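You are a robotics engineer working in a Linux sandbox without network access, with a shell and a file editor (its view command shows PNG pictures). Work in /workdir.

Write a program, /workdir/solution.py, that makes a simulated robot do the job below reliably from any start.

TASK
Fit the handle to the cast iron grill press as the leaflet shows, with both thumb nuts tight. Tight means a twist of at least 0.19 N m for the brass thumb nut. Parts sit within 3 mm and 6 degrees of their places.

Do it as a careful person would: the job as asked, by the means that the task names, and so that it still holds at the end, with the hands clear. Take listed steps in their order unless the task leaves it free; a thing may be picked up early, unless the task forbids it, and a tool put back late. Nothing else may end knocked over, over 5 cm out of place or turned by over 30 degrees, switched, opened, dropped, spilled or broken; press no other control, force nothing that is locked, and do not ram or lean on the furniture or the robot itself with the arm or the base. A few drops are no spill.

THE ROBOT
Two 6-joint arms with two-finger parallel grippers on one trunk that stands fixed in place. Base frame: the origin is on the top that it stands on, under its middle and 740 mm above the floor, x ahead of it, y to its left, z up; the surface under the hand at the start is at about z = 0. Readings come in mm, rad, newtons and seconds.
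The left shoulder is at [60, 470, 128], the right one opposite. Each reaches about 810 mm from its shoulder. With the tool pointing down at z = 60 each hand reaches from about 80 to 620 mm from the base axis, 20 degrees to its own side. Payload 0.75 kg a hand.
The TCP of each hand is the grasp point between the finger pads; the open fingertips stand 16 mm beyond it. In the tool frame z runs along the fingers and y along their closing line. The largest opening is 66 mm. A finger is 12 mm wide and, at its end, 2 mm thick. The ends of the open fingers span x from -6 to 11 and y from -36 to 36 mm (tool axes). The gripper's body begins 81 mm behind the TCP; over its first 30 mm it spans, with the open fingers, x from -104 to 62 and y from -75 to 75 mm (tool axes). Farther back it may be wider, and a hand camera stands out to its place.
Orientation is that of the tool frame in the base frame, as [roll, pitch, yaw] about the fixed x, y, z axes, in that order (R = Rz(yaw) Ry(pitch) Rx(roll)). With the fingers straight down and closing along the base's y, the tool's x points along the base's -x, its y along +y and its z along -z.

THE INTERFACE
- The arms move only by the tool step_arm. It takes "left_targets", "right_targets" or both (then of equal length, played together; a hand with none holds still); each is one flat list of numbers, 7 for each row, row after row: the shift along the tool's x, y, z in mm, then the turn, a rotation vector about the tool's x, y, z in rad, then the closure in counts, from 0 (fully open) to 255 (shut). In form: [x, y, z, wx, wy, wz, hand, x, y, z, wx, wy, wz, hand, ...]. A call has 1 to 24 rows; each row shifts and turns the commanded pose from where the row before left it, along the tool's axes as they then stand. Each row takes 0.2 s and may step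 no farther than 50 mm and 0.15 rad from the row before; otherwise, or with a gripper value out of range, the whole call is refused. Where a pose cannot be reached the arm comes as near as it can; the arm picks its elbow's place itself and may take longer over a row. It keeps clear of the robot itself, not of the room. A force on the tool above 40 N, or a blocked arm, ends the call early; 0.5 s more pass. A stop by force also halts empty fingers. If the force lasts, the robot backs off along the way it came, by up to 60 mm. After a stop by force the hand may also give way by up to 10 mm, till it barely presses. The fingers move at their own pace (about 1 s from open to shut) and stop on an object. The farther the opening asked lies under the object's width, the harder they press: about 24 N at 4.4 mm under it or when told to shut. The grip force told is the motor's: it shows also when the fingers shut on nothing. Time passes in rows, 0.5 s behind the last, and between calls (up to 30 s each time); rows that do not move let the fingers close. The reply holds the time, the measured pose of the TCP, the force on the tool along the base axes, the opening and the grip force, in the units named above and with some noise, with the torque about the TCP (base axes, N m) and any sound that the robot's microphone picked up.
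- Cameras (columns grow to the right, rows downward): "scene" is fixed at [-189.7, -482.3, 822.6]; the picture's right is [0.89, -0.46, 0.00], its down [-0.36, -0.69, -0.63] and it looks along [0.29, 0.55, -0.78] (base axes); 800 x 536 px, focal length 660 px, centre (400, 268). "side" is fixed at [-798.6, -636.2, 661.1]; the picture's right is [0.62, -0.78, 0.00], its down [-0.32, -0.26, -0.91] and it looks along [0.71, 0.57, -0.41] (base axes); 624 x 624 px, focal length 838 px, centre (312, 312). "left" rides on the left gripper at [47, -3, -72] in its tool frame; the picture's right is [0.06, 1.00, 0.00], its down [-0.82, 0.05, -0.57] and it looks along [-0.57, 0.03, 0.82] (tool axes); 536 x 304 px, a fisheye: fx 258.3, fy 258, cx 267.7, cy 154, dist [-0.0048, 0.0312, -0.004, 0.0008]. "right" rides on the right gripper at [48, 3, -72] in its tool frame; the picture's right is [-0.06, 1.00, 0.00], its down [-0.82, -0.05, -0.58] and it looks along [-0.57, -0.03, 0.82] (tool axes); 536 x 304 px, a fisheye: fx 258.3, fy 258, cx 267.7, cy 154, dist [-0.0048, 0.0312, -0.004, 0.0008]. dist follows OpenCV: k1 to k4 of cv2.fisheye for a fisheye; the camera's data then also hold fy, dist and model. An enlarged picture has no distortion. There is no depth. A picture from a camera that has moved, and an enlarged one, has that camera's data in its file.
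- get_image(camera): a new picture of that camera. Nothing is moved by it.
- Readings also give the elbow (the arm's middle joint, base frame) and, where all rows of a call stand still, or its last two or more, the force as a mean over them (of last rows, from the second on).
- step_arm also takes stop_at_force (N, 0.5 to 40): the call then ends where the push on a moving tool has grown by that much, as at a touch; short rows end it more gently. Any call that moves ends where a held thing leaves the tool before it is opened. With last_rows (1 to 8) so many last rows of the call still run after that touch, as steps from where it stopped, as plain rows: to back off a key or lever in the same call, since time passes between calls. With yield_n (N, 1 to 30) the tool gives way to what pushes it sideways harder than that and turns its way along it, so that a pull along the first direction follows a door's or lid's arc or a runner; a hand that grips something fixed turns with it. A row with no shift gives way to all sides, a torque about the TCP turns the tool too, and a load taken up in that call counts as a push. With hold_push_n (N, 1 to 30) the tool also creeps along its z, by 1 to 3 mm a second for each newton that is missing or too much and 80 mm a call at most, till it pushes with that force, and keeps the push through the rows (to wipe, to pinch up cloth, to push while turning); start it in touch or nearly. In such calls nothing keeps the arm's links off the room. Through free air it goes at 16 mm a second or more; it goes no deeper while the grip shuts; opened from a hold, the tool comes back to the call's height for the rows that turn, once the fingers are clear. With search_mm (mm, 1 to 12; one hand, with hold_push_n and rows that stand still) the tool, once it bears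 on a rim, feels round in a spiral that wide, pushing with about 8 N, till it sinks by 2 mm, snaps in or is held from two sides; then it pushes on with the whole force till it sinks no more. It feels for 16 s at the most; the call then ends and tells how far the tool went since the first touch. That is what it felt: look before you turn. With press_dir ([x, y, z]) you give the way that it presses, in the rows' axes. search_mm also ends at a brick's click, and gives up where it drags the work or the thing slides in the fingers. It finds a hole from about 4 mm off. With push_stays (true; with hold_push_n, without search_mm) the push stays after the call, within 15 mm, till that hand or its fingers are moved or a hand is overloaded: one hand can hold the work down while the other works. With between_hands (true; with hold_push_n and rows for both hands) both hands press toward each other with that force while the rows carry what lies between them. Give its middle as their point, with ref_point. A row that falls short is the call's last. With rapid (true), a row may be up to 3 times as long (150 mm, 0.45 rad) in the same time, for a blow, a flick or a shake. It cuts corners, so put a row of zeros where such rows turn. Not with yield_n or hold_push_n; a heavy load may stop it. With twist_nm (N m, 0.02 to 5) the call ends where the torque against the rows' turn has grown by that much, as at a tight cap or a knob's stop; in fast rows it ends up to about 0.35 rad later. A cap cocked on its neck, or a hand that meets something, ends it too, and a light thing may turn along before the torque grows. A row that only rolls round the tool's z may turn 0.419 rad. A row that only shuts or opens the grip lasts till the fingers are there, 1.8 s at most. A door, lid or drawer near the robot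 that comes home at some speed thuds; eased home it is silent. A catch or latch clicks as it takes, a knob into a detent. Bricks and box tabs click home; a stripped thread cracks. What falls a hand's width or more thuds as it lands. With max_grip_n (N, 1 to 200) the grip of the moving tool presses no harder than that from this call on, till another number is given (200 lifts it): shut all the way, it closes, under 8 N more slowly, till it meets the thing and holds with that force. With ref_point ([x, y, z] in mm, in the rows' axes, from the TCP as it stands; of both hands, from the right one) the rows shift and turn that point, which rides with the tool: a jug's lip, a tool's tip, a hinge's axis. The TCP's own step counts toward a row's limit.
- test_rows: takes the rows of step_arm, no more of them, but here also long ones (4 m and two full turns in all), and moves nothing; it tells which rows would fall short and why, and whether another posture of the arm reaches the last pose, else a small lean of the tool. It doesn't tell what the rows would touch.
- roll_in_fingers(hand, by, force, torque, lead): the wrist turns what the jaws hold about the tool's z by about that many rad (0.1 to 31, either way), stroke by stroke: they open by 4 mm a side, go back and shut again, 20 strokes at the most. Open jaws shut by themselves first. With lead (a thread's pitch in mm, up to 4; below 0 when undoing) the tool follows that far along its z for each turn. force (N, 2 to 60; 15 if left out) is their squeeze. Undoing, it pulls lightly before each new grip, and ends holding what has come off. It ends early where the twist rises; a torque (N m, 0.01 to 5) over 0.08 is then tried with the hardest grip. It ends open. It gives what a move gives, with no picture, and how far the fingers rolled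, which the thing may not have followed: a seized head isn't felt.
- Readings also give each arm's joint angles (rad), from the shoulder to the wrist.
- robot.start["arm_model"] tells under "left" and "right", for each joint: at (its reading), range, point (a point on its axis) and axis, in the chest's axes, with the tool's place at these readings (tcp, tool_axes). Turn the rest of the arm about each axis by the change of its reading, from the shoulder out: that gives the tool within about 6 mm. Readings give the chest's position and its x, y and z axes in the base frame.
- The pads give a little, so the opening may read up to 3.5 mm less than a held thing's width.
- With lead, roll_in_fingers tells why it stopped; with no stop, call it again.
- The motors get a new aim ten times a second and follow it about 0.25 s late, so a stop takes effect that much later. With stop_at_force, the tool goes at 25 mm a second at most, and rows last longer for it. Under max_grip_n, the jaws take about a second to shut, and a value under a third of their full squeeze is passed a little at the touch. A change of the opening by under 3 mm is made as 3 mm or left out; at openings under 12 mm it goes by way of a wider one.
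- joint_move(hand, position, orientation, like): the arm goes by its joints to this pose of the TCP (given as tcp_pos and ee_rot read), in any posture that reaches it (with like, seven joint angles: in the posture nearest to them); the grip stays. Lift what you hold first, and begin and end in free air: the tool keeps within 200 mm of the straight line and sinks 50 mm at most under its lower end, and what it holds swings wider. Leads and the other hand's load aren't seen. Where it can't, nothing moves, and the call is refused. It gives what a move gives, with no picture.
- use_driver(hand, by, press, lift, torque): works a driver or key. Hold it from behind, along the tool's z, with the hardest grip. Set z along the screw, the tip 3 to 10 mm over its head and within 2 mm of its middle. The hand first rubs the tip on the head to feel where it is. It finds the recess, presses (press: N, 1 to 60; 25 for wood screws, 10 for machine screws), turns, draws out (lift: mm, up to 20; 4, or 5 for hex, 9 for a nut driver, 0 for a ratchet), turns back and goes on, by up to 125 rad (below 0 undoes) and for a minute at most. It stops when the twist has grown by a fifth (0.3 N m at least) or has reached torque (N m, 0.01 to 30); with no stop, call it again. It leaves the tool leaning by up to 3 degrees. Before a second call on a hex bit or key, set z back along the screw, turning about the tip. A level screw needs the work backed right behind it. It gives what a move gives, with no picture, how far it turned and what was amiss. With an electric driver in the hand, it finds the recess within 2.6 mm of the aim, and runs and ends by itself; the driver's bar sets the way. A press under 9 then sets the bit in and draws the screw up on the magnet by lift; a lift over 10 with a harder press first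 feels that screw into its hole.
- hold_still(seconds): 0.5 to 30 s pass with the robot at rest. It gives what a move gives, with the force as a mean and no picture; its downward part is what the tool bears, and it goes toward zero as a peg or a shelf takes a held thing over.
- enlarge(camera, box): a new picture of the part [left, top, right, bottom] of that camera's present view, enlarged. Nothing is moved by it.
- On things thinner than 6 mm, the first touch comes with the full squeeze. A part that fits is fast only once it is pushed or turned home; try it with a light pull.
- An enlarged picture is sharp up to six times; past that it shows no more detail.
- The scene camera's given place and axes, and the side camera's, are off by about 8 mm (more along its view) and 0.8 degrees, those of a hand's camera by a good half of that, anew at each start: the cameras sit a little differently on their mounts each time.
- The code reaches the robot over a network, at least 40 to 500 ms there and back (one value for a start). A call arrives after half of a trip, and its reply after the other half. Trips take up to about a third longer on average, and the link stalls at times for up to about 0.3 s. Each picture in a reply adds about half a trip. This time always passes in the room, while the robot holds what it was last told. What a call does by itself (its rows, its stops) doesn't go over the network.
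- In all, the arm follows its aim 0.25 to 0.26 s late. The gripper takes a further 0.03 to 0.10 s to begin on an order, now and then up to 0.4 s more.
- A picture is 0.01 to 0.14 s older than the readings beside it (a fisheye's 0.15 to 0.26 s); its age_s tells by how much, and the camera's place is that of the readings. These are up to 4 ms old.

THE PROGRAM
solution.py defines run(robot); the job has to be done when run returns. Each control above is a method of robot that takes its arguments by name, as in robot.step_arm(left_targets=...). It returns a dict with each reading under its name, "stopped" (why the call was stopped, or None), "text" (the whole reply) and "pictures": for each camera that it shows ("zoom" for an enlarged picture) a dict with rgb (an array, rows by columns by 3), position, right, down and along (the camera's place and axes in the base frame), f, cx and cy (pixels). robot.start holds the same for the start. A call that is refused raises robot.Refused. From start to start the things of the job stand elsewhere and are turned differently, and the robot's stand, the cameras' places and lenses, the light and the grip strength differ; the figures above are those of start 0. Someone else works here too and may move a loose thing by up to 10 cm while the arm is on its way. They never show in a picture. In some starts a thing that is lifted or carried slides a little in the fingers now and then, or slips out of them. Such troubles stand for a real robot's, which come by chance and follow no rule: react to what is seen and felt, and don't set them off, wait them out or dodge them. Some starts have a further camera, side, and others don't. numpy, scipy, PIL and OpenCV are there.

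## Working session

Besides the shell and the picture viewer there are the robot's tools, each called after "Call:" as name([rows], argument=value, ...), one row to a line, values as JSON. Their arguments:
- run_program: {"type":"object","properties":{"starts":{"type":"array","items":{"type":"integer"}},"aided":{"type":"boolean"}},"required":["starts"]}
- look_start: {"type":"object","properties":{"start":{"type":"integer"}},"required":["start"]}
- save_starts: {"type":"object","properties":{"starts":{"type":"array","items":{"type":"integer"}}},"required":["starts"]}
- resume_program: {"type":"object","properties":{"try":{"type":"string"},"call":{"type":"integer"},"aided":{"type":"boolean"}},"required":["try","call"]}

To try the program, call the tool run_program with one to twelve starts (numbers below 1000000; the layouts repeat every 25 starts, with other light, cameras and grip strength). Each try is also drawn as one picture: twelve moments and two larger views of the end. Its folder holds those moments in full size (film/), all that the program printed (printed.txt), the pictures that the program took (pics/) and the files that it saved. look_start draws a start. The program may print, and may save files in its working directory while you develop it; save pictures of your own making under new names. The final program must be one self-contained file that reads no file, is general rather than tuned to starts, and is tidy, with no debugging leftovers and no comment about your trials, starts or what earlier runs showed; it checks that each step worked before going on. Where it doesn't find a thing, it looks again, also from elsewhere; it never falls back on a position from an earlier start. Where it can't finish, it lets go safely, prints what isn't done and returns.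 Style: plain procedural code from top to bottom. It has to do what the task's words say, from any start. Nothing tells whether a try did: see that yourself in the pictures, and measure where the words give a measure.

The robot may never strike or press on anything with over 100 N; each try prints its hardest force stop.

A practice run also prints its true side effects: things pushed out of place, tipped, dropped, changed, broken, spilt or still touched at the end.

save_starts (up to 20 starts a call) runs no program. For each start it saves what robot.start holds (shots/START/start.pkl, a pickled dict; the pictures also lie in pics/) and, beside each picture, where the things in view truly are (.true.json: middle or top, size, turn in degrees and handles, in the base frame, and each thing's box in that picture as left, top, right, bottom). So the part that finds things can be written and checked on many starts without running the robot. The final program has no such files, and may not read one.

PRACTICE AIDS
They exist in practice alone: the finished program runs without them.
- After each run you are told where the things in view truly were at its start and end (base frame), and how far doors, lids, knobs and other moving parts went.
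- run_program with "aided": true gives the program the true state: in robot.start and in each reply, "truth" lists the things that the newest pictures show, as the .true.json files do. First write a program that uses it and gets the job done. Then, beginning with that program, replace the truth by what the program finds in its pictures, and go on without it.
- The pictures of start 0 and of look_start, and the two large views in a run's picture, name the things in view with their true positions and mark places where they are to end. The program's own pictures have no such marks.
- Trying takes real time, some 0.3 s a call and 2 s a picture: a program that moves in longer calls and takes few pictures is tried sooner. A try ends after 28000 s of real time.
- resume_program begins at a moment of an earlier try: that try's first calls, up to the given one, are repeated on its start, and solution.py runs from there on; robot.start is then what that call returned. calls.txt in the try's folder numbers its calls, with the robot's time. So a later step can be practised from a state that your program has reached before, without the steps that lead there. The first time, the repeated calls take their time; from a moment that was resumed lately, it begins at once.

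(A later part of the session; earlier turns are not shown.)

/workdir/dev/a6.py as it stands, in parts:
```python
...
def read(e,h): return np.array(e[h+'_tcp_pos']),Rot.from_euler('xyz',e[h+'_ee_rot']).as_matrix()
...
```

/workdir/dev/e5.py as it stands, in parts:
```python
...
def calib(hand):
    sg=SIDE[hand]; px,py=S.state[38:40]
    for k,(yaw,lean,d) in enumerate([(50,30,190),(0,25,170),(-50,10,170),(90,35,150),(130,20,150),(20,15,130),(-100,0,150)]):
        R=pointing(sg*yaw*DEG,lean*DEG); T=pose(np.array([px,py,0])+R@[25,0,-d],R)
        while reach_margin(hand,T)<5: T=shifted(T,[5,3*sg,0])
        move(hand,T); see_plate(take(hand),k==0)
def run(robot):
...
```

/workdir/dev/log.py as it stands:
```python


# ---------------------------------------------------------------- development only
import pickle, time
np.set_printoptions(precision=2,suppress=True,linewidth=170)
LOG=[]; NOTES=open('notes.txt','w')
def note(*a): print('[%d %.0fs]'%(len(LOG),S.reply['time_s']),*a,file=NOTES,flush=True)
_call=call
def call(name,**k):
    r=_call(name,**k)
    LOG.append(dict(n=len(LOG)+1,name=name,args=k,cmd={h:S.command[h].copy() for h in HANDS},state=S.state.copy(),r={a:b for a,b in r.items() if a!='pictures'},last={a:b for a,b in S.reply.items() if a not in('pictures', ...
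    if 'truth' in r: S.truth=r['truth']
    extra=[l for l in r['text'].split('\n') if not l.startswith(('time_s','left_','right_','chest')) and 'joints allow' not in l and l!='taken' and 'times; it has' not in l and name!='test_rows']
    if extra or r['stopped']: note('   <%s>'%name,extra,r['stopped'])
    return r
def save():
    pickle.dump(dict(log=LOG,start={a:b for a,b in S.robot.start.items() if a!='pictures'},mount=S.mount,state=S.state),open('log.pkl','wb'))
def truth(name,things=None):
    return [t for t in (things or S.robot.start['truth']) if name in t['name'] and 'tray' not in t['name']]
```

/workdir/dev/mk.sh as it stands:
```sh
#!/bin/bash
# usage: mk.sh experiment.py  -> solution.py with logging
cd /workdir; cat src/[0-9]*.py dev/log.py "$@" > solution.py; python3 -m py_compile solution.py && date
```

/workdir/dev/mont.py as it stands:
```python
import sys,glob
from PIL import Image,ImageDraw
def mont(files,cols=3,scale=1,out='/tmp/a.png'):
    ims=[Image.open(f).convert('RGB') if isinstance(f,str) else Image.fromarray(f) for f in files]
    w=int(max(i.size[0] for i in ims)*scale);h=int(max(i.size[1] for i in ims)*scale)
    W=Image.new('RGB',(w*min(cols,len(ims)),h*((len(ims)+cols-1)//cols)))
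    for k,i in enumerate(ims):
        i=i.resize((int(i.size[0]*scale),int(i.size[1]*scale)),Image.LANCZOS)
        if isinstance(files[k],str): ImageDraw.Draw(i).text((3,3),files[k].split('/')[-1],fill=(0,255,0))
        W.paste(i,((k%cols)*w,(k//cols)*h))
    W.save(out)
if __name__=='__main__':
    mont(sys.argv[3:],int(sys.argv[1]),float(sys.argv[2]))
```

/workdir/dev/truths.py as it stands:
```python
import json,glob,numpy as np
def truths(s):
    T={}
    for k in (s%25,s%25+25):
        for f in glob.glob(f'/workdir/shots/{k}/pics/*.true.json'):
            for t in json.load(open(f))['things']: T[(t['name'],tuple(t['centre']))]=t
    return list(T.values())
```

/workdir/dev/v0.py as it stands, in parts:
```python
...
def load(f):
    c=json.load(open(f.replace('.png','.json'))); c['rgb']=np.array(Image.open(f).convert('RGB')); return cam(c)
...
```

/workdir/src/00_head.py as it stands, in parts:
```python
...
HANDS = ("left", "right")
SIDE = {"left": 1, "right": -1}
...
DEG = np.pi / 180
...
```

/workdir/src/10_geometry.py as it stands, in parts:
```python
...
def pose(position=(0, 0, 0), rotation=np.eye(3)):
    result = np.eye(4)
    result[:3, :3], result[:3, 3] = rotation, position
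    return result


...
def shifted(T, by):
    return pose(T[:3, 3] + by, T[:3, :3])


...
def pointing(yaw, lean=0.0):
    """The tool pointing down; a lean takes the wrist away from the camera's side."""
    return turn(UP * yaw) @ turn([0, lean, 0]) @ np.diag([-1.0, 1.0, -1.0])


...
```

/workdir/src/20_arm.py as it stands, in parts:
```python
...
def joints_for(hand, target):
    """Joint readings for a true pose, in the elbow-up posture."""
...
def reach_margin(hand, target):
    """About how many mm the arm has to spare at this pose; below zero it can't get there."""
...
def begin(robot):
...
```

```bash
cd /workdir; ls runs/010_start17 runs/010_start17/pics; cat runs/010_start17/calls.txt 2>/dev/null | tail -3; cat > dev/off.py <<'E'
import glob,pickle,json,sys,types
import numpy as np
from PIL import Image
for f in sorted(glob.glob('/workdir/src/[0-9]*.py')): exec(compile(open(f).read(),f,'exec'))
from mont import mont
from truths import truths
np.set_printoptions(precision=2,suppress=True,linewidth=170)
def offline(s):
    begin(types.SimpleNamespace(start=pickle.load(open(f'/workdir/shots/{s}/start.pkl','rb'))))
def loadpic(f):
    c=json.load(open(f.replace('.png','.json'))); c['rgb']=np.array(Image.open(f).convert('RGB')); return c
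E
cat > dev/t1.py <<'E'
from off import *
offline(17)
for hand in HANDS:
  sg=SIDE[hand]
  for k,(yaw,lean,d) in enumerate([(50,30,190),(0,25,170),(-50,10,170),(90,35,150),(130,20,150),(20,15,130),(-100,0,150)]):
    R=pointing(sg*yaw*DEG,lean*DEG); T=pose(np.array([259,-31,0])+R@[25,0,-d],R)
    print(hand,k,T[:3,3],[round(reach_margin(hand,shifted(T,np.array([5,3*sg,0])*n))) for n in (0,2,5,10,20,40)],*joints_for(hand,T))
E
timeout 60 python3 dev/t1.py
```

```text
runs/010_start17:
notes.txt
pics
printed.txt
solution.py

runs/010_start17/pics:
000_left.json
000_left.png
000_right.json
000_right.png
000_scene.json
000_scene.png
000_side.json
000_side.png
007_left.json
007_left.png
left 0 [306.15  25.19 177.04] [76, 74, 72, 67, 54, -53] [0.87 0.44 1.21 0.52 1.42 1.68] 2.554615210215161e-05
left 1 [308.19 -31.   164.64] [-78, -78, -79, -81, -85, -103] [ 0.98  1.21 -0.18  0.45  2.29  1.24] 28.09594231208557
left 2 [262.15 -34.75 171.76] [-66, -65, -63, -62, -61, -71] [ 1.17  1.16 -0.18  0.07  2.31  0.34] 16.12265793968971
left 3 [259.    34.56 137.21] [119, 130, 137, 136, 130, 106] [1.02 0.14 1.83 0.49 0.7  2.28] 0.00012081970450207241
left 4 [241.12  -9.7  149.5 ] [31, 42, 48, 33, 3, 5] [ 1.26  0.33  1.42 -0.15  1.07 -2.7 ] 0.006167384110042917
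left 5 [267.93 -27.75 132.04] [35, 35, 35, 34, 27, -55] [1.08 0.73 0.8  0.26 1.65 1.44] 0.0028663978662564205
left 6 [263.34  -6.38 150.  ] [50, 51, 52, 54, 52, 31] [ 1.17  0.6   0.95 -0.    1.6  -0.58] 0.00017461466347157284
right 0 [306.15 -87.19 177.04] [101, 99, 97, 91, 77, 25] [0.78 0.28 1.46 0.53 1.39 1.56] 2.3988388154926134e-05
right 1 [308.19 -31.   164.64] [17, 15, 11, 0, -57, -86] [0.92 0.79 0.62 0.38 1.98 1.03] 0.00018594522367720856
right 2 [262.15 -27.25 171.76] [41, 42, 42, 43, 39, 2] [1.12 0.62 0.86 0.05 1.84 0.26] 0.00031968904205115223
right 3 [259.   -96.56 137.21] [135, 147, 156, 153, 145, 118] [ 0.92 -0.01  2.03  0.57  0.71  2.13] 0.00016396151677362133
right 4 [241.12 -52.3  149.5 ] [46, 47, 37, 19, -17, 31] [ 1.21  0.14  1.7  -0.14  0.98 -2.74] 2.440793293715874e-05
right 5 [267.93 -34.25 132.04] [77, 77, 76, 74, 67, 34] [1.02 0.49 1.22 0.26 1.49 1.34] 0.003520405526984405
right 6 [263.34 -55.62 150.  ] [87, 88, 88, 88, 85, 64] [ 1.11  0.37  1.32 -0.    1.45 -0.63] 0.0009288393181279275
```

```bash
cd /workdir; python3 - <<'E'
s=open('dev/log.py').read()
s=s.replace("_call=call\n","import faulthandler\nWATCH=open('watchdog.txt','w')\n_call=call\nT0=time.time(); LIMIT=1500\nfaulthandler.dump_traceback_later(200,exit=True,file=WATCH)\n")
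s=s.replace("    r=_call(name,**k)\n","    if time.time()-T0>LIMIT or len(LOG)>2500:\n        save(); raise SystemError('watchdog: too long')\n    faulthandler.dump_traceback_later(300,exit=True,file=WATCH)\n    r=_call(name,**k)\n")
open('dev/log.py','w').write(s)
s=open('dev/e5.py').read()
s=s.replace("        while reach_margin(hand,T)<5: T=shifted(T,[5,3*sg,0])\n","        T=max((shifted(T,[dx,dy*sg,0]) for dx in(0,20,-20) for dy in(0,20,40)),key=lambda T:min(reach_margin(hand,T),8))\n        if reach_margin(hand,T)<0: note('skip',k); continue\n")
s=s.replace("(0,25,170)","(20,25,160)").replace("(-50,10,170)","(-50,0,160)")
open('dev/e5.py','w').write(s)
E
cat > dev/mock.py <<'E'
"""A stand-in robot with ideal motion and stale pictures: catches crashes and endless loops before a real try."""
import sys,pickle,json,glob,os,numpy as np
from scipy.spatial.transform import Rotation as Rot
os.makedirs('/tmp/mock',exist_ok=True); os.chdir('/tmp/mock')
G={}; exec(compile(open('/workdir/solution.py').read(),'solution.py','exec'),G)
sys.path.insert(0,'/workdir/dev'); from truths import truths
class Robot:
    class Refused(Exception): pass
    def __init__(s,n):
        s.start=pickle.load(open(f'/workdir/shots/{n}/start.pkl','rb')); s.start['truth']=truths(n); s.r={k:v for k,v in s.start.items() if k!='pictures'}; s.n=0
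        s.T={h:G['pose'](s.start[h+'_tcp_pos'],Rot.from_euler('xyz',s.start[h+'_ee_rot']).as_matrix()) for h in G['HANDS']}
    def out(s,**k):
        s.n+=1; r=dict(s.r,text='',stopped=None,pictures={},**k); return r
    def step_arm(s,**k):
        for h in G['HANDS']:
            rows=np.reshape(k.get(h+'_targets',[]),(-1,7)); assert len(rows)<=24
            for row in rows:
                assert np.linalg.norm(row[:3])<=50 and (np.linalg.norm(row[3:6])<=0.15 or (abs(row[3:5]).max()<1e-9 and abs(row[5])<=.419)) and 0<=row[6]<=255,row
                s.T[h]=s.T[h]@G['pose'](row[:3],G['turn'](row[3:6])); s.r[h+'_finger_gap']=66*(1-row[6]/255)
                q=np.array(s.r[h+'_joint angles'])[G['JOINTS']]; q,e=G['solve_joints'](h,s.T[h],q,true=False)
                if e>1 or q[0]>1.338 or abs(q[5])>3.05: print('mock: out of reach',h,q.round(2),round(e,1))
                s.r[h+'_joint angles']=list(np.insert(q,2,0))
            if len(rows):
                T=G['forward'](h,q-G['DROOP'])[0]; s.r[h+'_tcp_pos']=list(T[:3,3]); s.r[h+'_ee_rot']=list(Rot.from_matrix(T[:3,:3]).as_euler('xyz'))
        return s.out()
    def pic(s,c):
        p=dict(s.start['pictures'][c])
        if c in s.T: T=s.T[c]@G['S'].mount[c]; p.update(position=T[:3,3],right=T[:3,0],down=T[:3,1],along=T[:3,2])
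        return p
    def get_image(s,camera): return dict(text='',stopped=None,pictures={camera:s.pic(camera)},truth=s.start['truth'])
    def enlarge(s,camera,box): return dict(text='',stopped=None,pictures={'zoom':s.pic(camera)},truth=s.start['truth'])
    def __getattr__(s,name): return lambda **k:s.out()
r=Robot(int(sys.argv[1])); G['run'](r); print('mock ran to its end after',r.n,'moves')
E
dev/mk.sh dev/e5.py; time timeout 200 python3 dev/mock.py 17 | tail;  timeout 200 python3 dev/mock.py 16 | tail
```

```text
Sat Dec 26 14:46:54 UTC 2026
mock ran to its end after 93 moves
mock ran to its end after 112 moves
real	0m10.940s
user	0m10.781s
sys	0m0.256s
```

Call:
run_program(starts=[17,16], aided=true)

```text
start 17: the program ran to its end; ended at 433 s after 223 calls; force stops 0; side effects: none; picture: runs/011_start17/film.png
truly, at the start (base frame, mm): grill press plate middle [263.0, -32.0, 44.0], turned 91.0 degrees; wooden press handle middle [302.0, 168.0, 15.0], turned -92.0 degrees; steel standoff middle [185.0, 103.0, 22.0], turned -46.0 degrees; steel standoff middle [206.0, 229.0, 22.0], turned 56.0 degrees; brass thumb nut middle [302.0, -219.0, 12.0], turned -136.0 degrees; brass thumb nut middle [250.0, -249.0, 12.0], turned -100.0 degrees; grill press leaflet middle [479.0, -163.0, 133.0], turned -100.0 degrees; press handle tray middle [238.0, 186.0, 7.0], turned -90.0 degrees; press nut tray middle [235.0, -265.0, 7.0], turned -90.0 degrees
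truly, at the end (base frame, mm): grill press plate middle [263.0, -32.0, 44.0], turned 91.0 degrees; wooden press handle middle [302.0, 172.0, 15.0], turned -91.0 degrees; steel standoff middle [184.0, 107.0, 22.0], turned -42.0 degrees; steel standoff middle [206.0, 229.0, 22.0], turned 56.0 degrees; brass thumb nut middle [313.0, -220.0, 12.0], turned -120.0 degrees; brass thumb nut middle [255.0, -249.0, 12.0], turned -101.0 degrees; press nut tray middle [241.0, -264.0, 7.0], turned -91.0 degrees; press handle tray middle [239.0, 186.0, 7.0], turned -90.0 degrees; grill press leaflet middle [479.0, -163.0, 133.0], turned -100.0 degrees

start 16: the program ran to its end; ended at 447 s after 245 calls; force stops 0; side effects: none; picture: runs/011_start16/film.png
truly, at the start (base frame, mm): grill press plate middle [177.0, -34.0, 44.0], turned -80.0 degrees; wooden press handle middle [222.0, 192.0, 15.0], turned -87.0 degrees; steel standoff middle [115.0, 154.0, 22.0], turned -106.0 degrees; steel standoff middle [178.0, 210.0, 22.0], turned 13.0 degrees; brass thumb nut middle [152.0, -230.0, 12.0], turned -112.0 degrees; brass thumb nut middle [208.0, -304.0, 12.0], turned -49.0 degrees; grill press leaflet middle [408.0, -131.0, 133.0], turned -85.0 degrees; press nut tray middle [185.0, -265.0, 7.0], turned -90.0 degrees; press handle tray middle [187.0, 190.0, 7.0], turned -87.0 degrees
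truly, at the end (base frame, mm): grill press plate middle [177.0, -34.0, 44.0], turned -80.0 degrees; wooden press handle middle [213.0, 186.0, 15.0], turned -89.0 degrees; steel standoff middle [148.0, 160.0, 12.0], turned -80.0 degrees; steel standoff middle [175.0, 213.0, 12.0], turned 43.0 degrees; brass thumb nut middle [150.0, -234.0, 12.0], turned -111.0 degrees; brass thumb nut middle [208.0, -304.0, 12.0], turned -49.0 degrees; press nut tray middle [185.0, -265.0, 7.0], turned -90.0 degrees; press handle tray middle [187.0, 190.0, 7.0], turned -87.0 degrees; grill press leaflet middle [408.0, -131.0, 133.0], turned -85.0 degrees
```

```bash
cd /workdir; cat runs/011_start17/notes.txt runs/011_start16/notes.txt | cut -c1-200
```

```text
[5 14s] plate left 1.0 115 dq [-0.81  0.08  0.19  2.01  1.07  1.58] mount [-0.02 -0.24 -1.06] plate [258.56 -31.94] 90.04
[7 20s] plate left 0.99 113 dq [-0.72  0.18  0.13  2.21  0.78  1.97] mount [-2.09 -0.02 -1.99] plate [259.13 -32.32] 90.38
[9 26s] plate left 0.9 99 dq [-0.78  0.21 -0.16  2.32  1.11  2.12] mount [-2.41 -1.51 -0.23] plate [259.44 -33.49] 90.31
[12 35s] plate left 1.0 104 dq [-0.67  0.14 -0.16  2.32  0.95  2.55] mount [-2.94 -1.59  0.34] plate [259.64 -34.5 ] 90.74
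[16 51s] plate left 0.91 102 dq [-0.7   0.19 -0.18  2.38  0.91  2.68] mount [-2.91 -1.57  0.28] plate [259.67 -34.66] 90.81
[19 61s] plate left 0.86 99 dq [-0.72  0.17 -0.21  2.35  0.91  2.59] mount [-2.93 -1.61  0.26] plate [259.62 -34.48] 90.76
[21 67s] plate left 1.0 106 dq [-0.76  0.13 -0.18  2.31  0.92  2.52] mount [-2.74 -1.95  0.36] plate [259.73 -34.67] 90.65
[54 118s] settle False 14
[56 121s] at grasp err [-0.74  3.69 -0.86]
[70 143s] settle False 14
[71 145s] gripped 14.6 33.3 [1.49 1.18 0.04]
[74 148s] held [([181.0, 108.0, 83.0], 0), ([206.0, 229.0, 22.0], 0)] expected [182.77 106.52  82.82]
[84 167s] settle True 2
[86 170s] at grasp err [-1.08  2.57  0.51]
[99 191s] settle True 13
[100 192s] gripped 14.5 32.9 [ 0.9   0.49 -1.92]
[103 195s] held [([184.0, 107.0, 85.0], 0), ([206.0, 229.0, 22.0], 0)] expected [186.46 105.07  83.28]
[114 218s] settle True 3
[116 222s] at grasp err [-1.55  3.68  0.05]
[119 226s] settle True 3
[120 228s] gripped 29.1 33.4 [ 0.13 -0.74  1.17]
[123 231s] held [([304.0, 172.0, 75.0], 1)] expected [301.38 170.16  76.12]
[139 260s] settle True 8
[141 263s] at grasp err [-0.32  0.87 -0.42]
[143 266s] settle True 2
[144 268s] gripped 29.1 33.4 [ 0.17 -0.83  0.  ]
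[147 270s] held [([303.0, 172.0, 76.0], 1)] expected [300.93 170.36  75.43]
[155 292s] plate right 0.95 99 dq [ 0.6  -0.14 -0.07 -2.38 -1.42 -0.77] mount [ 0.3  -0.53  1.16] plate [265.6  -32.45] 91.4
[157 298s] plate right 0.9 115 dq [ 1.35 -0.04 -0.14 -2.87 -2.01 -0.4 ] mount [-1.08  0.52 -1.77] plate [267.84 -31.55] 91.6
[159 303s] plate right 0.92 109 dq [ 1.41  0.01  0.38 -3.16 -2.6  -0.73] mount [ 1.15  0.2  -4.39] plate [267.44 -31.94] 91.65
[162 313s] plate right 1.0 108 dq [ 1.34 -0.    0.36 -3.07 -2.74 -0.77] mount [ 1.34 -0.05 -5.12] plate [267.66 -31.83] 91.67
[167 334s] plate right 0.93 103 dq [ 1.41  0.19  0.4  -2.9  -3.02 -0.71] mount [ 1.87 -0.24 -5.85] plate [267.7  -31.61] 91.58
[170 344s] plate right 0.86 110 dq [ 1.41  0.15  0.41 -3.01 -3.   -0.63] mount [ 2.03 -0.21 -5.93] plate [267.58 -31.68] 91.57
[172 349s] plate right 1.0 107 dq [ 1.4   0.17  0.46 -3.05 -3.06 -0.69] mount [ 2.23 -0.26 -6.05] plate [267.6  -31.65] 91.56
[205 400s] settle True 14
[207 403s] at grasp err [-2.62 -3.97  0.38]
[214 414s] settle True 7
[215 416s] gripped 0.0 25.6 [ 0.21 -0.49  2.43]
[218 419s] held [([313.0, -220.0, 12.0], 0), ([255.0, -249.0, 12.0], 0)] expected [ 302.75 -220.93   76.11]
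[5 14s] plate left 0.95 123 dq [ 0.22 -0.13 -0.35  1.01 -2.18 -0.85] mount [-0.21  0.17  1.14] plate [179.61 -34.06] -81.55
[7 19s] plate left 0.91 125 dq [ 0.42 -0.02 -0.18  1.07 -2.52 -0.75] mount [-0.63 -1.49 -1.19] plate [180.75 -34.68] -81.5
[9 24s] plate left 0.87 100 dq [ 0.3  -0.03 -0.2   1.19 -2.4  -0.83] mount [ 0.43 -2.59 -0.19] plate [180.67 -36.04] -81.54
[12 33s] plate left 1.0 107 dq [ 0.42 -0.19 -0.08  1.04 -2.64 -0.43] mount [-0.3  -3.27  0.42] plate [181.04 -37.13] -81.12
[12 33s] skip 4
[14 39s] plate left 0.86 119 dq [ 0.36 -0.18 -0.06  1.16 -2.73 -0.35] mount [-0.42 -3.46  0.21] plate [180.92 -37.04] -81.06
[16 44s] plate left 0.99 123 dq [ 0.28 -0.15  0.    1.13 -2.7  -0.19] mount [ 0.06 -3.06 -0.37] plate [180.7  -36.91] -80.85
[49 98s] settle False 14
[51 102s] at grasp err [19.04  7.09 -0.39]
[65 124s] settle False 14
[66 126s] gripped 0.0 26.0 [1.83 1.55 0.14]
[69 129s] held [([148.0, 160.0, 12.0], 90), ([178.0, 210.0, 22.0], 0)] expected [135.07 161.64  84.38]
[90 167s] settle True 13
[92 170s] at grasp err [ 0.69  3.59 -1.02]
[99 181s] settle True 7
[100 183s] gripped 0.0 26.2 [0.14 1.01 0.79]
[103 186s] held [([148.0, 160.0, 12.0], 90), ([178.0, 210.0, 22.0], 0)] expected [116.54 156.43  85.94]
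[113 209s] settle True 2
[115 212s] at grasp err [0.53 4.21 0.43]
[122 223s] settle True 7
[123 225s] gripped 21.0 33.0 [-0.11  0.71  1.85]
[126 228s] held [([215.0, 195.0, 80.0], 90)] expected [221.57 194.89  78.03]
[148 266s] settle False 14
[150 269s] at grasp err [ 4.3  -3.69 10.81]
[164 292s] settle True 14
[165 294s] gripped 21.0 33.0 [-0.59  0.64  1.68]
[166 296s]    <step_arm> ['stopped in row 5 (left hand): the held thing left the tool; the commanded pose is now the measured one'] stopped in row 5 (left hand): the held thing left the tool; the comm
[168 296s] held [([213.0, 194.0, 19.0], 90)] expected [221.21 193.5   62.18]
[176 318s] plate right 1.0 118 dq [-1.66 -0.35 -0.    3.42 -0.57  1.17] mount [-1.64 -0.83 -1.78] plate [187.69 -34.82] -79.82
[178 324s] plate right 0.95 112 dq [-2.26 -0.08 -0.21  3.94 -0.25  0.74] mount [-1.71 -1.91 -0.39] plate [187.66 -34.35] -79.89
[180 330s] plate right 0.89 110 dq [-2.5  -0.13 -0.09  4.46 -0.11  0.69] mount [-1.86 -2.01  0.77] plate [186.59 -34.29] -80.09
[183 340s] plate right 1.0 104 dq [-2.39 -0.32 -0.01  4.45 -0.24  0.88] mount [-2.31 -1.61  0.96] plate [186.25 -33.91] -80.26
[183 340s] skip 4
[185 345s] plate right 0.9 105 dq [-2.37 -0.22  0.02  4.55 -0.36  0.94] mount [-2.2  -1.51  0.54] plate [186.18 -33.79] -80.31
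[187 351s] plate right 0.99 114 dq [-2.44 -0.27  0.08  4.54 -0.5   0.97] mount [-1.6  -1.66  0.26] plate [185.96 -33.67] -80.39
[220 402s] settle False 14
[222 406s] at grasp err [ 2.28 -2.63 -1.99]
[236 428s] settle False 14
[237 430s] gripped 21.9 33.2 [ 3.86  0.2  -1.73]
[240 433s] held [([150.0, -231.0, 75.0], 1), ([208.0, -304.0, 12.0], 0)] expected [ 153.73 -231.11   73.33]
```

```bash
cd /workdir && ls && ls src dev runs && wc -l src/*.py && cat src/00_head.py src/10_geometry.py
```

```text
__pycache__
dev
pics
runs
shots
show_truth.py
solution.py
src
start0
dev:
a1.py
a2.py
a3.py
a4.py
a5.py
a6.py
a7.py
calib1.pkl
e1.py
e2.py
e3.py
e4.py
e5.py
kin.py
lib0.py
log.py
mk.sh
mock.py
mont.py
off.py
t1.py
texts.py
truths.py
v0.py

runs:
003_start19
004_start0
005_start0
006_start0
007_start0
008_start17
008_start42
009_start17
010_start16
010_start17
011_start16
011_start17

src:
00_head.py
10_geometry.py
20_arm.py
30_pictures.py
   30 src/00_head.py
   62 src/10_geometry.py
  193 src/20_arm.py
  116 src/30_pictures.py
  401 total
"""Fit the handle to the cast iron grill press: standoffs, handle, thumb nuts.

Lengths are in mm, angles in rad, places in the base frame. A pose is a 4 x 4 matrix.
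"""
from types import SimpleNamespace

import cv2
import numpy as np
from scipy import ndimage
from scipy.spatial.transform import Rotation

HANDS = ("left", "right")
SIDE = {"left": 1, "right": -1}
UP = np.array([0.0, 0.0, 1.0])
DEG = np.pi / 180

# The parts.
PLATE_HALF, PLATE_CORNER, PLATE_TOP = (95.0, 51.9), 13.9, 7.0
STUD_APART, STUD_TOP, BOSS_TOP = 48.0, 86.0, 12.0

# The arms.
JOINTS = [0, 1, 3, 4, 5, 6]
WAIST_LIMIT = 1.335  # the robot refuses to swing an arm farther inward
FRICTION = np.array([0.30, 0.70, 0.65, 0.40, 0.35, 0.45]) * DEG  # how far a moving joint trails
DROOP = np.array([0.0, -0.55, 0.30, 0.0, -0.10, 0.0]) * DEG  # command less reading, at rest
OPEN = 66.0

S = SimpleNamespace()  # all that is known about the robot and the table


# ---------------------------------------------------------------- geometry

def turn(vector):
    return cv2.Rodrigues(np.asarray(vector, float))[0]


def turn_vector(matrix):
    return Rotation.from_matrix(matrix).as_rotvec()


def pose(position=(0, 0, 0), rotation=np.eye(3)):
    result = np.eye(4)
    result[:3, :3], result[:3, 3] = rotation, position
    return result


def inverse(T):
    return pose(-T[:3, :3].T @ T[:3, 3], T[:3, :3].T)


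def apply(T, points):
    return np.asarray(points, float) @ T[:3, :3].T + T[:3, 3]


def shifted(T, by):
    return pose(T[:3, 3] + by, T[:3, :3])


def unit(vectors):
    return vectors / (np.linalg.norm(vectors, axis=-1, keepdims=True) + 1e-12)


def from_axes(position, axes):
    u, _, vt = np.linalg.svd(np.array(axes, float).T)
    return pose(position, u @ vt)


def flat_pose(x, y, yaw, z=0.0):
    return pose((x, y, z), turn(UP * yaw))


def pointing(yaw, lean=0.0):
    """The tool pointing down; a lean takes the wrist away from the camera's side."""
    return turn(UP * yaw) @ turn([0, lean, 0]) @ np.diag([-1.0, 1.0, -1.0])


def rounded_outline(half, corner, spacing=4.0):
    """Points and outward normals round a rectangle with rounded corners, at z = 0."""
    points, normals = [], []
    for k in range(4):
        R = turn(UP * k * np.pi / 2)
        a, b = half[k % 2], half[1 - k % 2]
        for s in np.linspace(corner - b, b - corner, int(2 * (b - corner) / spacing) + 1):
            points.append(R @ [a, s, 0])
            normals.append(R[:, 0])
        for angle in np.linspace(0, np.pi / 2, int(corner / 3) + 2)[1:-1]:
            n = np.array([np.cos(angle), np.sin(angle), 0])
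            points.append(R @ ([a - corner, b - corner, 0] + corner * n))
            normals.append(R @ n)
    return np.array(points), np.array(normals)
```

```bash
cd /workdir && cat src/20_arm.py src/30_pictures.py
```

```text
# ---------------------------------------------------------------- the arms' model

# A hand's calibration: joint offsets, shift and turn of its camera on the tool,
# shift of its shoulder, and the sag of four joints under their weight.
OFFSET, MOUNT, SHOULDER, SAG = slice(0, 6), slice(6, 12), slice(12, 15), slice(15, 19)
CALIBRATION_SPREAD = np.r_[np.array([2, 1, 1.5, 3, 3, 3]) * DEG, 6, 4, 7, [0.5 * DEG] * 3,
                           [1.5] * 3, np.array([0.4, 0.5, 0.4, 0.4]) * DEG]
SLOT = {"left": slice(0, 19), "right": slice(19, 38)}
PLATE = slice(38, 41)


def forward(hand, q):
    """The tool's pose at these joint angles, with each joint's axis and a point on it."""
    arm = S.arm[hand]
    R, t, axes, points = np.eye(3), S.chest, [], []
    for axis, point, angle in zip(arm.axes, arm.points, q - arm.rest):
        axes.append(R @ axis)
        points.append(R @ point + t)
        step = turn(axis * angle)
        t, R = t + R @ (point - step @ point), R @ step
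    return pose(t, R) @ arm.tool, np.array(axes), np.array(points)


def jacobian(hand, q, point):
    _, axes, points = forward(hand, q)
    return np.vstack([np.cross(axes, point - points).T, axes.T])


def true_pose(hand, q, state=None):
    """Where the tool really is when the joints read q."""
    c = (S.state if state is None else state)[SLOT[hand]]
    T, axes, points = forward(hand, q)
    arms = np.array([(points[4] - points[1]) / 500, (points[4] - points[2]) / 300, T[:3, 2], T[:3, 2]])
    sag = np.r_[0, c[SAG] * (axes[1:5] * np.cross(UP, arms)).sum(1), 0]
    return shifted(forward(hand, q + c[OFFSET] + sag)[0], c[SHOULDER])


def solve_joints(hand, target, q, true=True):
    """Joint readings that bring the tool to the target, starting from q; and what is left over."""
    weight = np.array([1, 1, 1, 300, 300, 300])
    for _ in range(30):
        T = true_pose(hand, q) if true else forward(hand, q)[0]
        error = weight * np.r_[target[:3, 3] - T[:3, 3], turn_vector(target[:3, :3] @ T[:3, :3].T)]
        if np.abs(error).max() < 0.01:
            break
        J = weight[:, None] * jacobian(hand, q, T[:3, 3])
        step = np.linalg.solve(J.T @ J + 30 * np.eye(6), J.T @ error)
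        q = q + step * min(1, 0.4 / np.abs(step).max())
    return q, np.abs(error).max()


def read_pose(hand):
    rotation = Rotation.from_euler("xyz", S.reply[hand + "_ee_rot"]).as_matrix()
    return pose(S.reply[hand + "_tcp_pos"], rotation)


def joints_now(hand):
    rough = np.array(S.reply[hand + "_joint angles"])[JOINTS]
    return solve_joints(hand, read_pose(hand), rough, true=False)[0]


def tool_now(hand):
    return true_pose(hand, joints_now(hand))


def joints_for(hand, target):
    """Joint readings for a true pose, in the elbow-up posture."""
    wrist = target[:3, 3] - 200 * target[:3, 2] - S.arm[hand].points[0]
    bearing = np.arctan2(wrist[1], wrist[0])
    q = np.array([bearing * S.arm[hand].axes[0][2], 0.1, 1.4, 0, 1.6, 0])
    T, axes, _ = forward(hand, q)
    q[5] = np.arctan2(np.cross(T[:3, 1], target[:3, 1]) @ axes[5], T[:3, 1] @ target[:3, 1])
    q, error = solve_joints(hand, target, q)
    q[5] = (q[5] + np.pi) % (2 * np.pi) - np.pi
    return q, error


def reach_margin(hand, target):
    """About how many mm the arm has to spare at this pose; below zero it can't get there."""
    q, error = joints_for(hand, target)
    if error > 0.1:
        return -50.0 - error
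    low, high = S.arm[hand].limits.T
    wrist = forward(hand, q)[2][4] - S.arm[hand].points[0] - S.chest
    radius = np.hypot(*wrist[:2])
    return min((WAIST_LIMIT - FRICTION[0] - q[0]) * radius, (q[2] - 0.45) * 100, radius - 130,
               200 * (np.minimum(q - low, high - q).min() - 0.04))


def begin(robot):
    S.robot, S.reply = robot, robot.start
    S.chest = np.array([0, 0, robot.start["chest position"][2]])
    S.arm, S.command, S.grip, S.mount = {}, {}, {}, {}
    for hand in HANDS:
        model = robot.start["arm_model"][hand]
        pick = {key: np.array(model[key], float)[JOINTS] for key in ("axis", "point", "at", "range")}
        S.arm[hand] = SimpleNamespace(axes=unit(pick["axis"]), points=pick["point"], rest=pick["at"],
                                      limits=pick["range"], tool=from_axes(model["tcp"], model["tool_axes"]))
        S.command[hand] = forward(hand, pick["at"])[0]
        S.mount[hand] = inverse(S.command[hand]) @ given_pose(robot.start["pictures"][hand])
        S.grip[hand] = 0
    S.state = np.zeros(41)
    S.spread = np.diag(np.r_[CALIBRATION_SPREAD, CALIBRATION_SPREAD, 15, 15, 0.1] ** 2)
    S.last_look = {hand: S.arm[hand].rest for hand in HANDS}


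# ---------------------------------------------------------------- moving

def call(name, **arguments):
    reply = getattr(S.robot, name)(**arguments)
    if "left_tcp_pos" in reply:
        S.reply = reply
    return reply


def resync(hand):
    """After a call that went its own way, take the command to be where the arm stands."""
    S.command[hand] = forward(hand, joints_now(hand) + DROOP)[0]


def send(hand, commands, **options):
    """Play commanded joint angles, a row or more for each. False if the arm stopped or fell short."""
    rows, last = [], S.command[hand]
    for q in commands:
        T = forward(hand, np.r_[min(q[0], WAIST_LIMIT), q[1:]])[0]
        way, spin = T[:3, 3] - last[:3, 3], turn_vector(last[:3, :3].T @ T[:3, :3])
        count = int(max(np.linalg.norm(way) / 48, np.linalg.norm(spin) / 0.145)) + 1
        for k in range(count):
            R = last[:3, :3] @ turn(spin * k / count)
            rows += [*(R.T @ way / count), *(spin / count), S.grip[hand]]
        last = T
    S.command[hand] = last
    for first in range(0, len(rows), 7 * 24):
        reply = call("step_arm", **{hand + "_targets": [float(v) for v in rows[first:first + 7 * 24]]}, **options)
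        if reply["stopped"] or "out of reach" in reply["text"]:
            resync(hand)
            return False
    return True


def move(hand, *targets, pace=30.0, **options):
    """Take the tool along straight lines through true poses, pace mm a row, leading each joint by its friction."""
    q = joints_now(hand)
    start, commands = true_pose(hand, q), []
    lead = np.zeros(6)
    for target in targets:
        first, last = q, joints_for(hand, target)[0]
        count = int(max(np.linalg.norm(target[:3, 3] - start[:3, 3]) / pace,
                        np.abs(last - first).max() / min(0.13, pace / 150))) + 1
        for s in np.arange(1, count + 1) / count:
            blend = first + s * (last - first)
            between = pose(start[:3, 3] + s * (target[:3, 3] - start[:3, 3]), true_pose(hand, blend)[:3, :3])
            after, error = solve_joints(hand, between, blend)
            after = blend if error > 0.1 else after
            lead = np.clip(lead + 3 * (after - q), -FRICTION, FRICTION)
            commands.append(after + DROOP + lead)
            q = after
        start = target
    return send(hand, commands + [commands[-1], q + DROOP], **options)


def set_fingers(hand, gap, rows=1):
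    S.grip[hand] = int(round(255 * (1 - gap / OPEN)))
    return call("step_arm", **{hand + "_targets": [0, 0, 0, 0, 0, 0, S.grip[hand]] * rows})


def settle(hand, target, point=(0, 0, 0), sideways=0.5, height=2.0, tilt=1.0 * DEG, twist=1.0 * DEG, tries=14):
    """Nudge single joints through their friction till a point of the tool is where the target pose puts it."""
    scale = np.array([sideways, sideways, height, tilt, tilt, twist])
    goal, extra = apply(target, point), np.zeros(6)
    for attempt in range(tries + 1):
        q = joints_now(hand)
        T = true_pose(hand, q)
        error = np.r_[goal - apply(T, point), turn_vector(target[:3, :3] @ T[:3, :3].T)] / scale
        worst = max(np.hypot(*error[:2]), abs(error[2]), np.hypot(*error[3:5]), abs(error[5]))
        if worst < 1 or attempt == tries:
            return worst < 1
        J = jacobian(hand, q, apply(T, point)) / scale[:, None]
        best = np.inf, None
        for choice in range(1, 64):
            used = np.array([choice >> j & 1 for j in range(6)], bool)
            step = np.zeros(6)
            step[used] = np.linalg.lstsq(J[:, used], error, rcond=None)[0]
            cost = ((error - J @ step) ** 2).sum() + ((J[:, used] * 0.2 * FRICTION[used]) ** 2).sum()
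            if cost < best[0] and q[0] + step[0] < max(q[0] + 1e-6, WAIST_LIMIT - FRICTION[0]):
                best = cost, step
        step = best[1]
        push = np.sign(step) * (FRICTION + np.maximum(extra * np.sign(step), -0.6 * FRICTION))
        send(hand, [q + step + DROOP + push] * 2 + [q + step + DROOP])
        extra += 0.6 * (q + step - joints_now(hand)) * (step != 0)
        extra = np.clip(extra, -FRICTION, FRICTION)


# ---------------------------------------------------------------- pictures

def given_pose(picture):
    return from_axes(picture["position"], [picture["right"], picture["down"], picture["along"]])


def make_view(picture, hand=None):
    view = SimpleNamespace(rgb=picture["rgb"].astype(np.float32), hand=hand, pose=given_pose(picture),
                           focal=np.array([picture["f"], picture.get("fy", picture["f"])]),
                           centre=np.array([picture["cx"], picture["cy"]]) - 0.5, dist=picture.get("dist"))
    view.log = np.log(cv2.GaussianBlur(view.rgb, (0, 0), 0.8) + 15)
    if hand:
        rough = np.array(S.reply[hand + "_joint angles"])[JOINTS]
        view.q = solve_joints(hand, view.pose @ inverse(S.mount[hand]), rough, true=False)[0]
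        view.gap = S.reply[hand + "_finger_gap"]
        view.pose = camera_pose(view, S.state)
    return view


def take(camera, box=None):
    """A new picture, or an enlarged part of one."""
    if box is None:
        picture = call("get_image", camera=camera)["pictures"][camera]
    else:
        picture = call("enlarge", camera=camera, box=[int(v) for v in box])["pictures"]["zoom"]
    return make_view(picture, camera if camera in HANDS else None)


def camera_on_tool(hand, state):
    error = state[SLOT[hand]][MOUNT]
    return pose(S.mount[hand][:3, 3] + error[:3], turn(error[3:]) @ S.mount[hand][:3, :3])


def camera_pose(view, state):
    return true_pose(view.hand, view.q, state) @ camera_on_tool(view.hand, state)


def pixels(view, points):
    """Where points, given in the camera's own frame, show in the picture."""
    off = np.hypot(points[..., 0], points[..., 1])[..., None] + 1e-9
    if view.dist is None:
        size = off / np.maximum(points[..., 2:], 1e-3)
    else:
        angle = np.minimum(np.arctan2(off, points[..., 2:]), 1.6)
        size = angle * np.polyval([*view.dist[::-1], 1], angle ** 2)
    return points[..., :2] / off * size * view.focal + view.centre


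def project(view, points):
    return pixels(view, apply(inverse(view.pose), points))


def sample(image, uv):
    """The image's values at these pixels; NaN outside it."""
    flat = np.clip(uv, -9999, 9999).astype(np.float32).reshape(-1, uv.shape[-2], 2)
    values = cv2.remap(image, flat, None, cv2.INTER_LINEAR, borderValue=[np.nan] * 4)
    return values.reshape(uv.shape[:-1] + image.shape[2:])


def find_edges(image, uv, normals, reach, least):
    """The offsets along the normals at which the image rises most steeply, and which of them count."""
    steps = np.arange(-reach - 3, reach + 3.1, 0.5)
    profile = sample(image, uv[:, None] + normals[:, None] * steps[:, None])
    seen = np.isfinite(profile).reshape(len(uv), -1).all(1)
    linear = np.nan_to_num(np.exp(profile))
    slope, rise = linear[:, 6:-2] - linear[:, 2:-6], np.nan_to_num(profile[:, 8:] - profile[:, :-8])
    if image.ndim == 3:
        slope, rise = np.linalg.norm(slope, axis=2), np.linalg.norm(rise, axis=2) / np.sqrt(3)
    steps = steps[4:-4]
    peak = np.zeros(slope.shape, bool)
    peak[:, 1:-1] = (slope[:, 1:-1] >= slope[:, :-2]) & (slope[:, 1:-1] > slope[:, 2:])
    merit = np.minimum(rise, 5 * least) * (peak & (rise > least)) * np.exp(-(steps / reach) ** 2)
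    k, i = np.clip(merit.argmax(1), 1, len(steps) - 2), np.arange(len(uv))
    a, b, c = slope[i, k - 1], slope[i, k], slope[i, k + 1]
    offsets = steps[k] + 0.25 * np.clip((a - c) / (a - 2 * b + c - 1e-9), -1, 1)
    return offsets, seen & (merit[i, k] > 0), seen


def fit_edges(view, image, model, start, spread, reaches, least, noise=1.0, guess=None):
    """Fit a model's edges to the picture.

    model(x) gives edge points in the camera's frame, the same points moved a little along the
    edge's normal, and which of them can be seen. Start and spread are the prior belief in x.
    Returns x, its new spread, and the share and number of visible points that lie on an edge.
    """
    x = np.array(start if guess is None else guess, float)
    sigma = np.sqrt(np.diag(spread))
    prior = np.linalg.inv(spread / np.outer(sigma, sigma))
    for reach in reaches:
        points, beside, along, visible = model(x)
        uv = pixels(view, points)
        normals = unit(pixels(view, along) - uv)[:, ::-1] * [1, -1]
        normals *= np.sign((normals * (pixels(view, beside) - uv)).sum(1, keepdims=True))
        offsets, found, seen = find_edges(image, uv, normals, reach, least)
        found, seen = found & visible, seen & visible
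        J = np.array([((pixels(view, model(x + 1e-3 * d)[0]) - uv) * normals).sum(1) / 1e-3
                      for d in np.diag(sigma)]).T
        step, width = np.zeros(len(x)), max(0.6, reach / 3)
        for softness in (3, 2, 1, 1, 1):
            weight = found / (1 + ((offsets - J @ step) / (width * softness)) ** 2) ** 2
            weight = weight / max(noise, width) ** 2
            information = J.T @ (J * weight[:, None]) + prior
            step = np.linalg.solve(information, J.T @ (weight * offsets) + prior @ ((start - x) / sigma))
        x = x + step * sigma
    good = found & (np.abs(offsets - J @ step) < 1.2 * noise)
    return x, np.linalg.inv(information) * np.outer(sigma, sigma), good.sum() / max(seen.sum(), 1), good.sum()


def prism_edges(T, outline, top, bottom=0.0):
    """The silhouette of an upright prism whose pose in the camera's frame is T."""
    points, normals = outline
    near = ((inverse(T)[:3, 3] - points) * normals).sum(1) > 0
    points = points + UP * np.where(near, bottom, top)[:, None]
    return apply(T, points), apply(T, points + 0.3 * normals), apply(T, points + 0.3 * np.cross(UP, normals))
```

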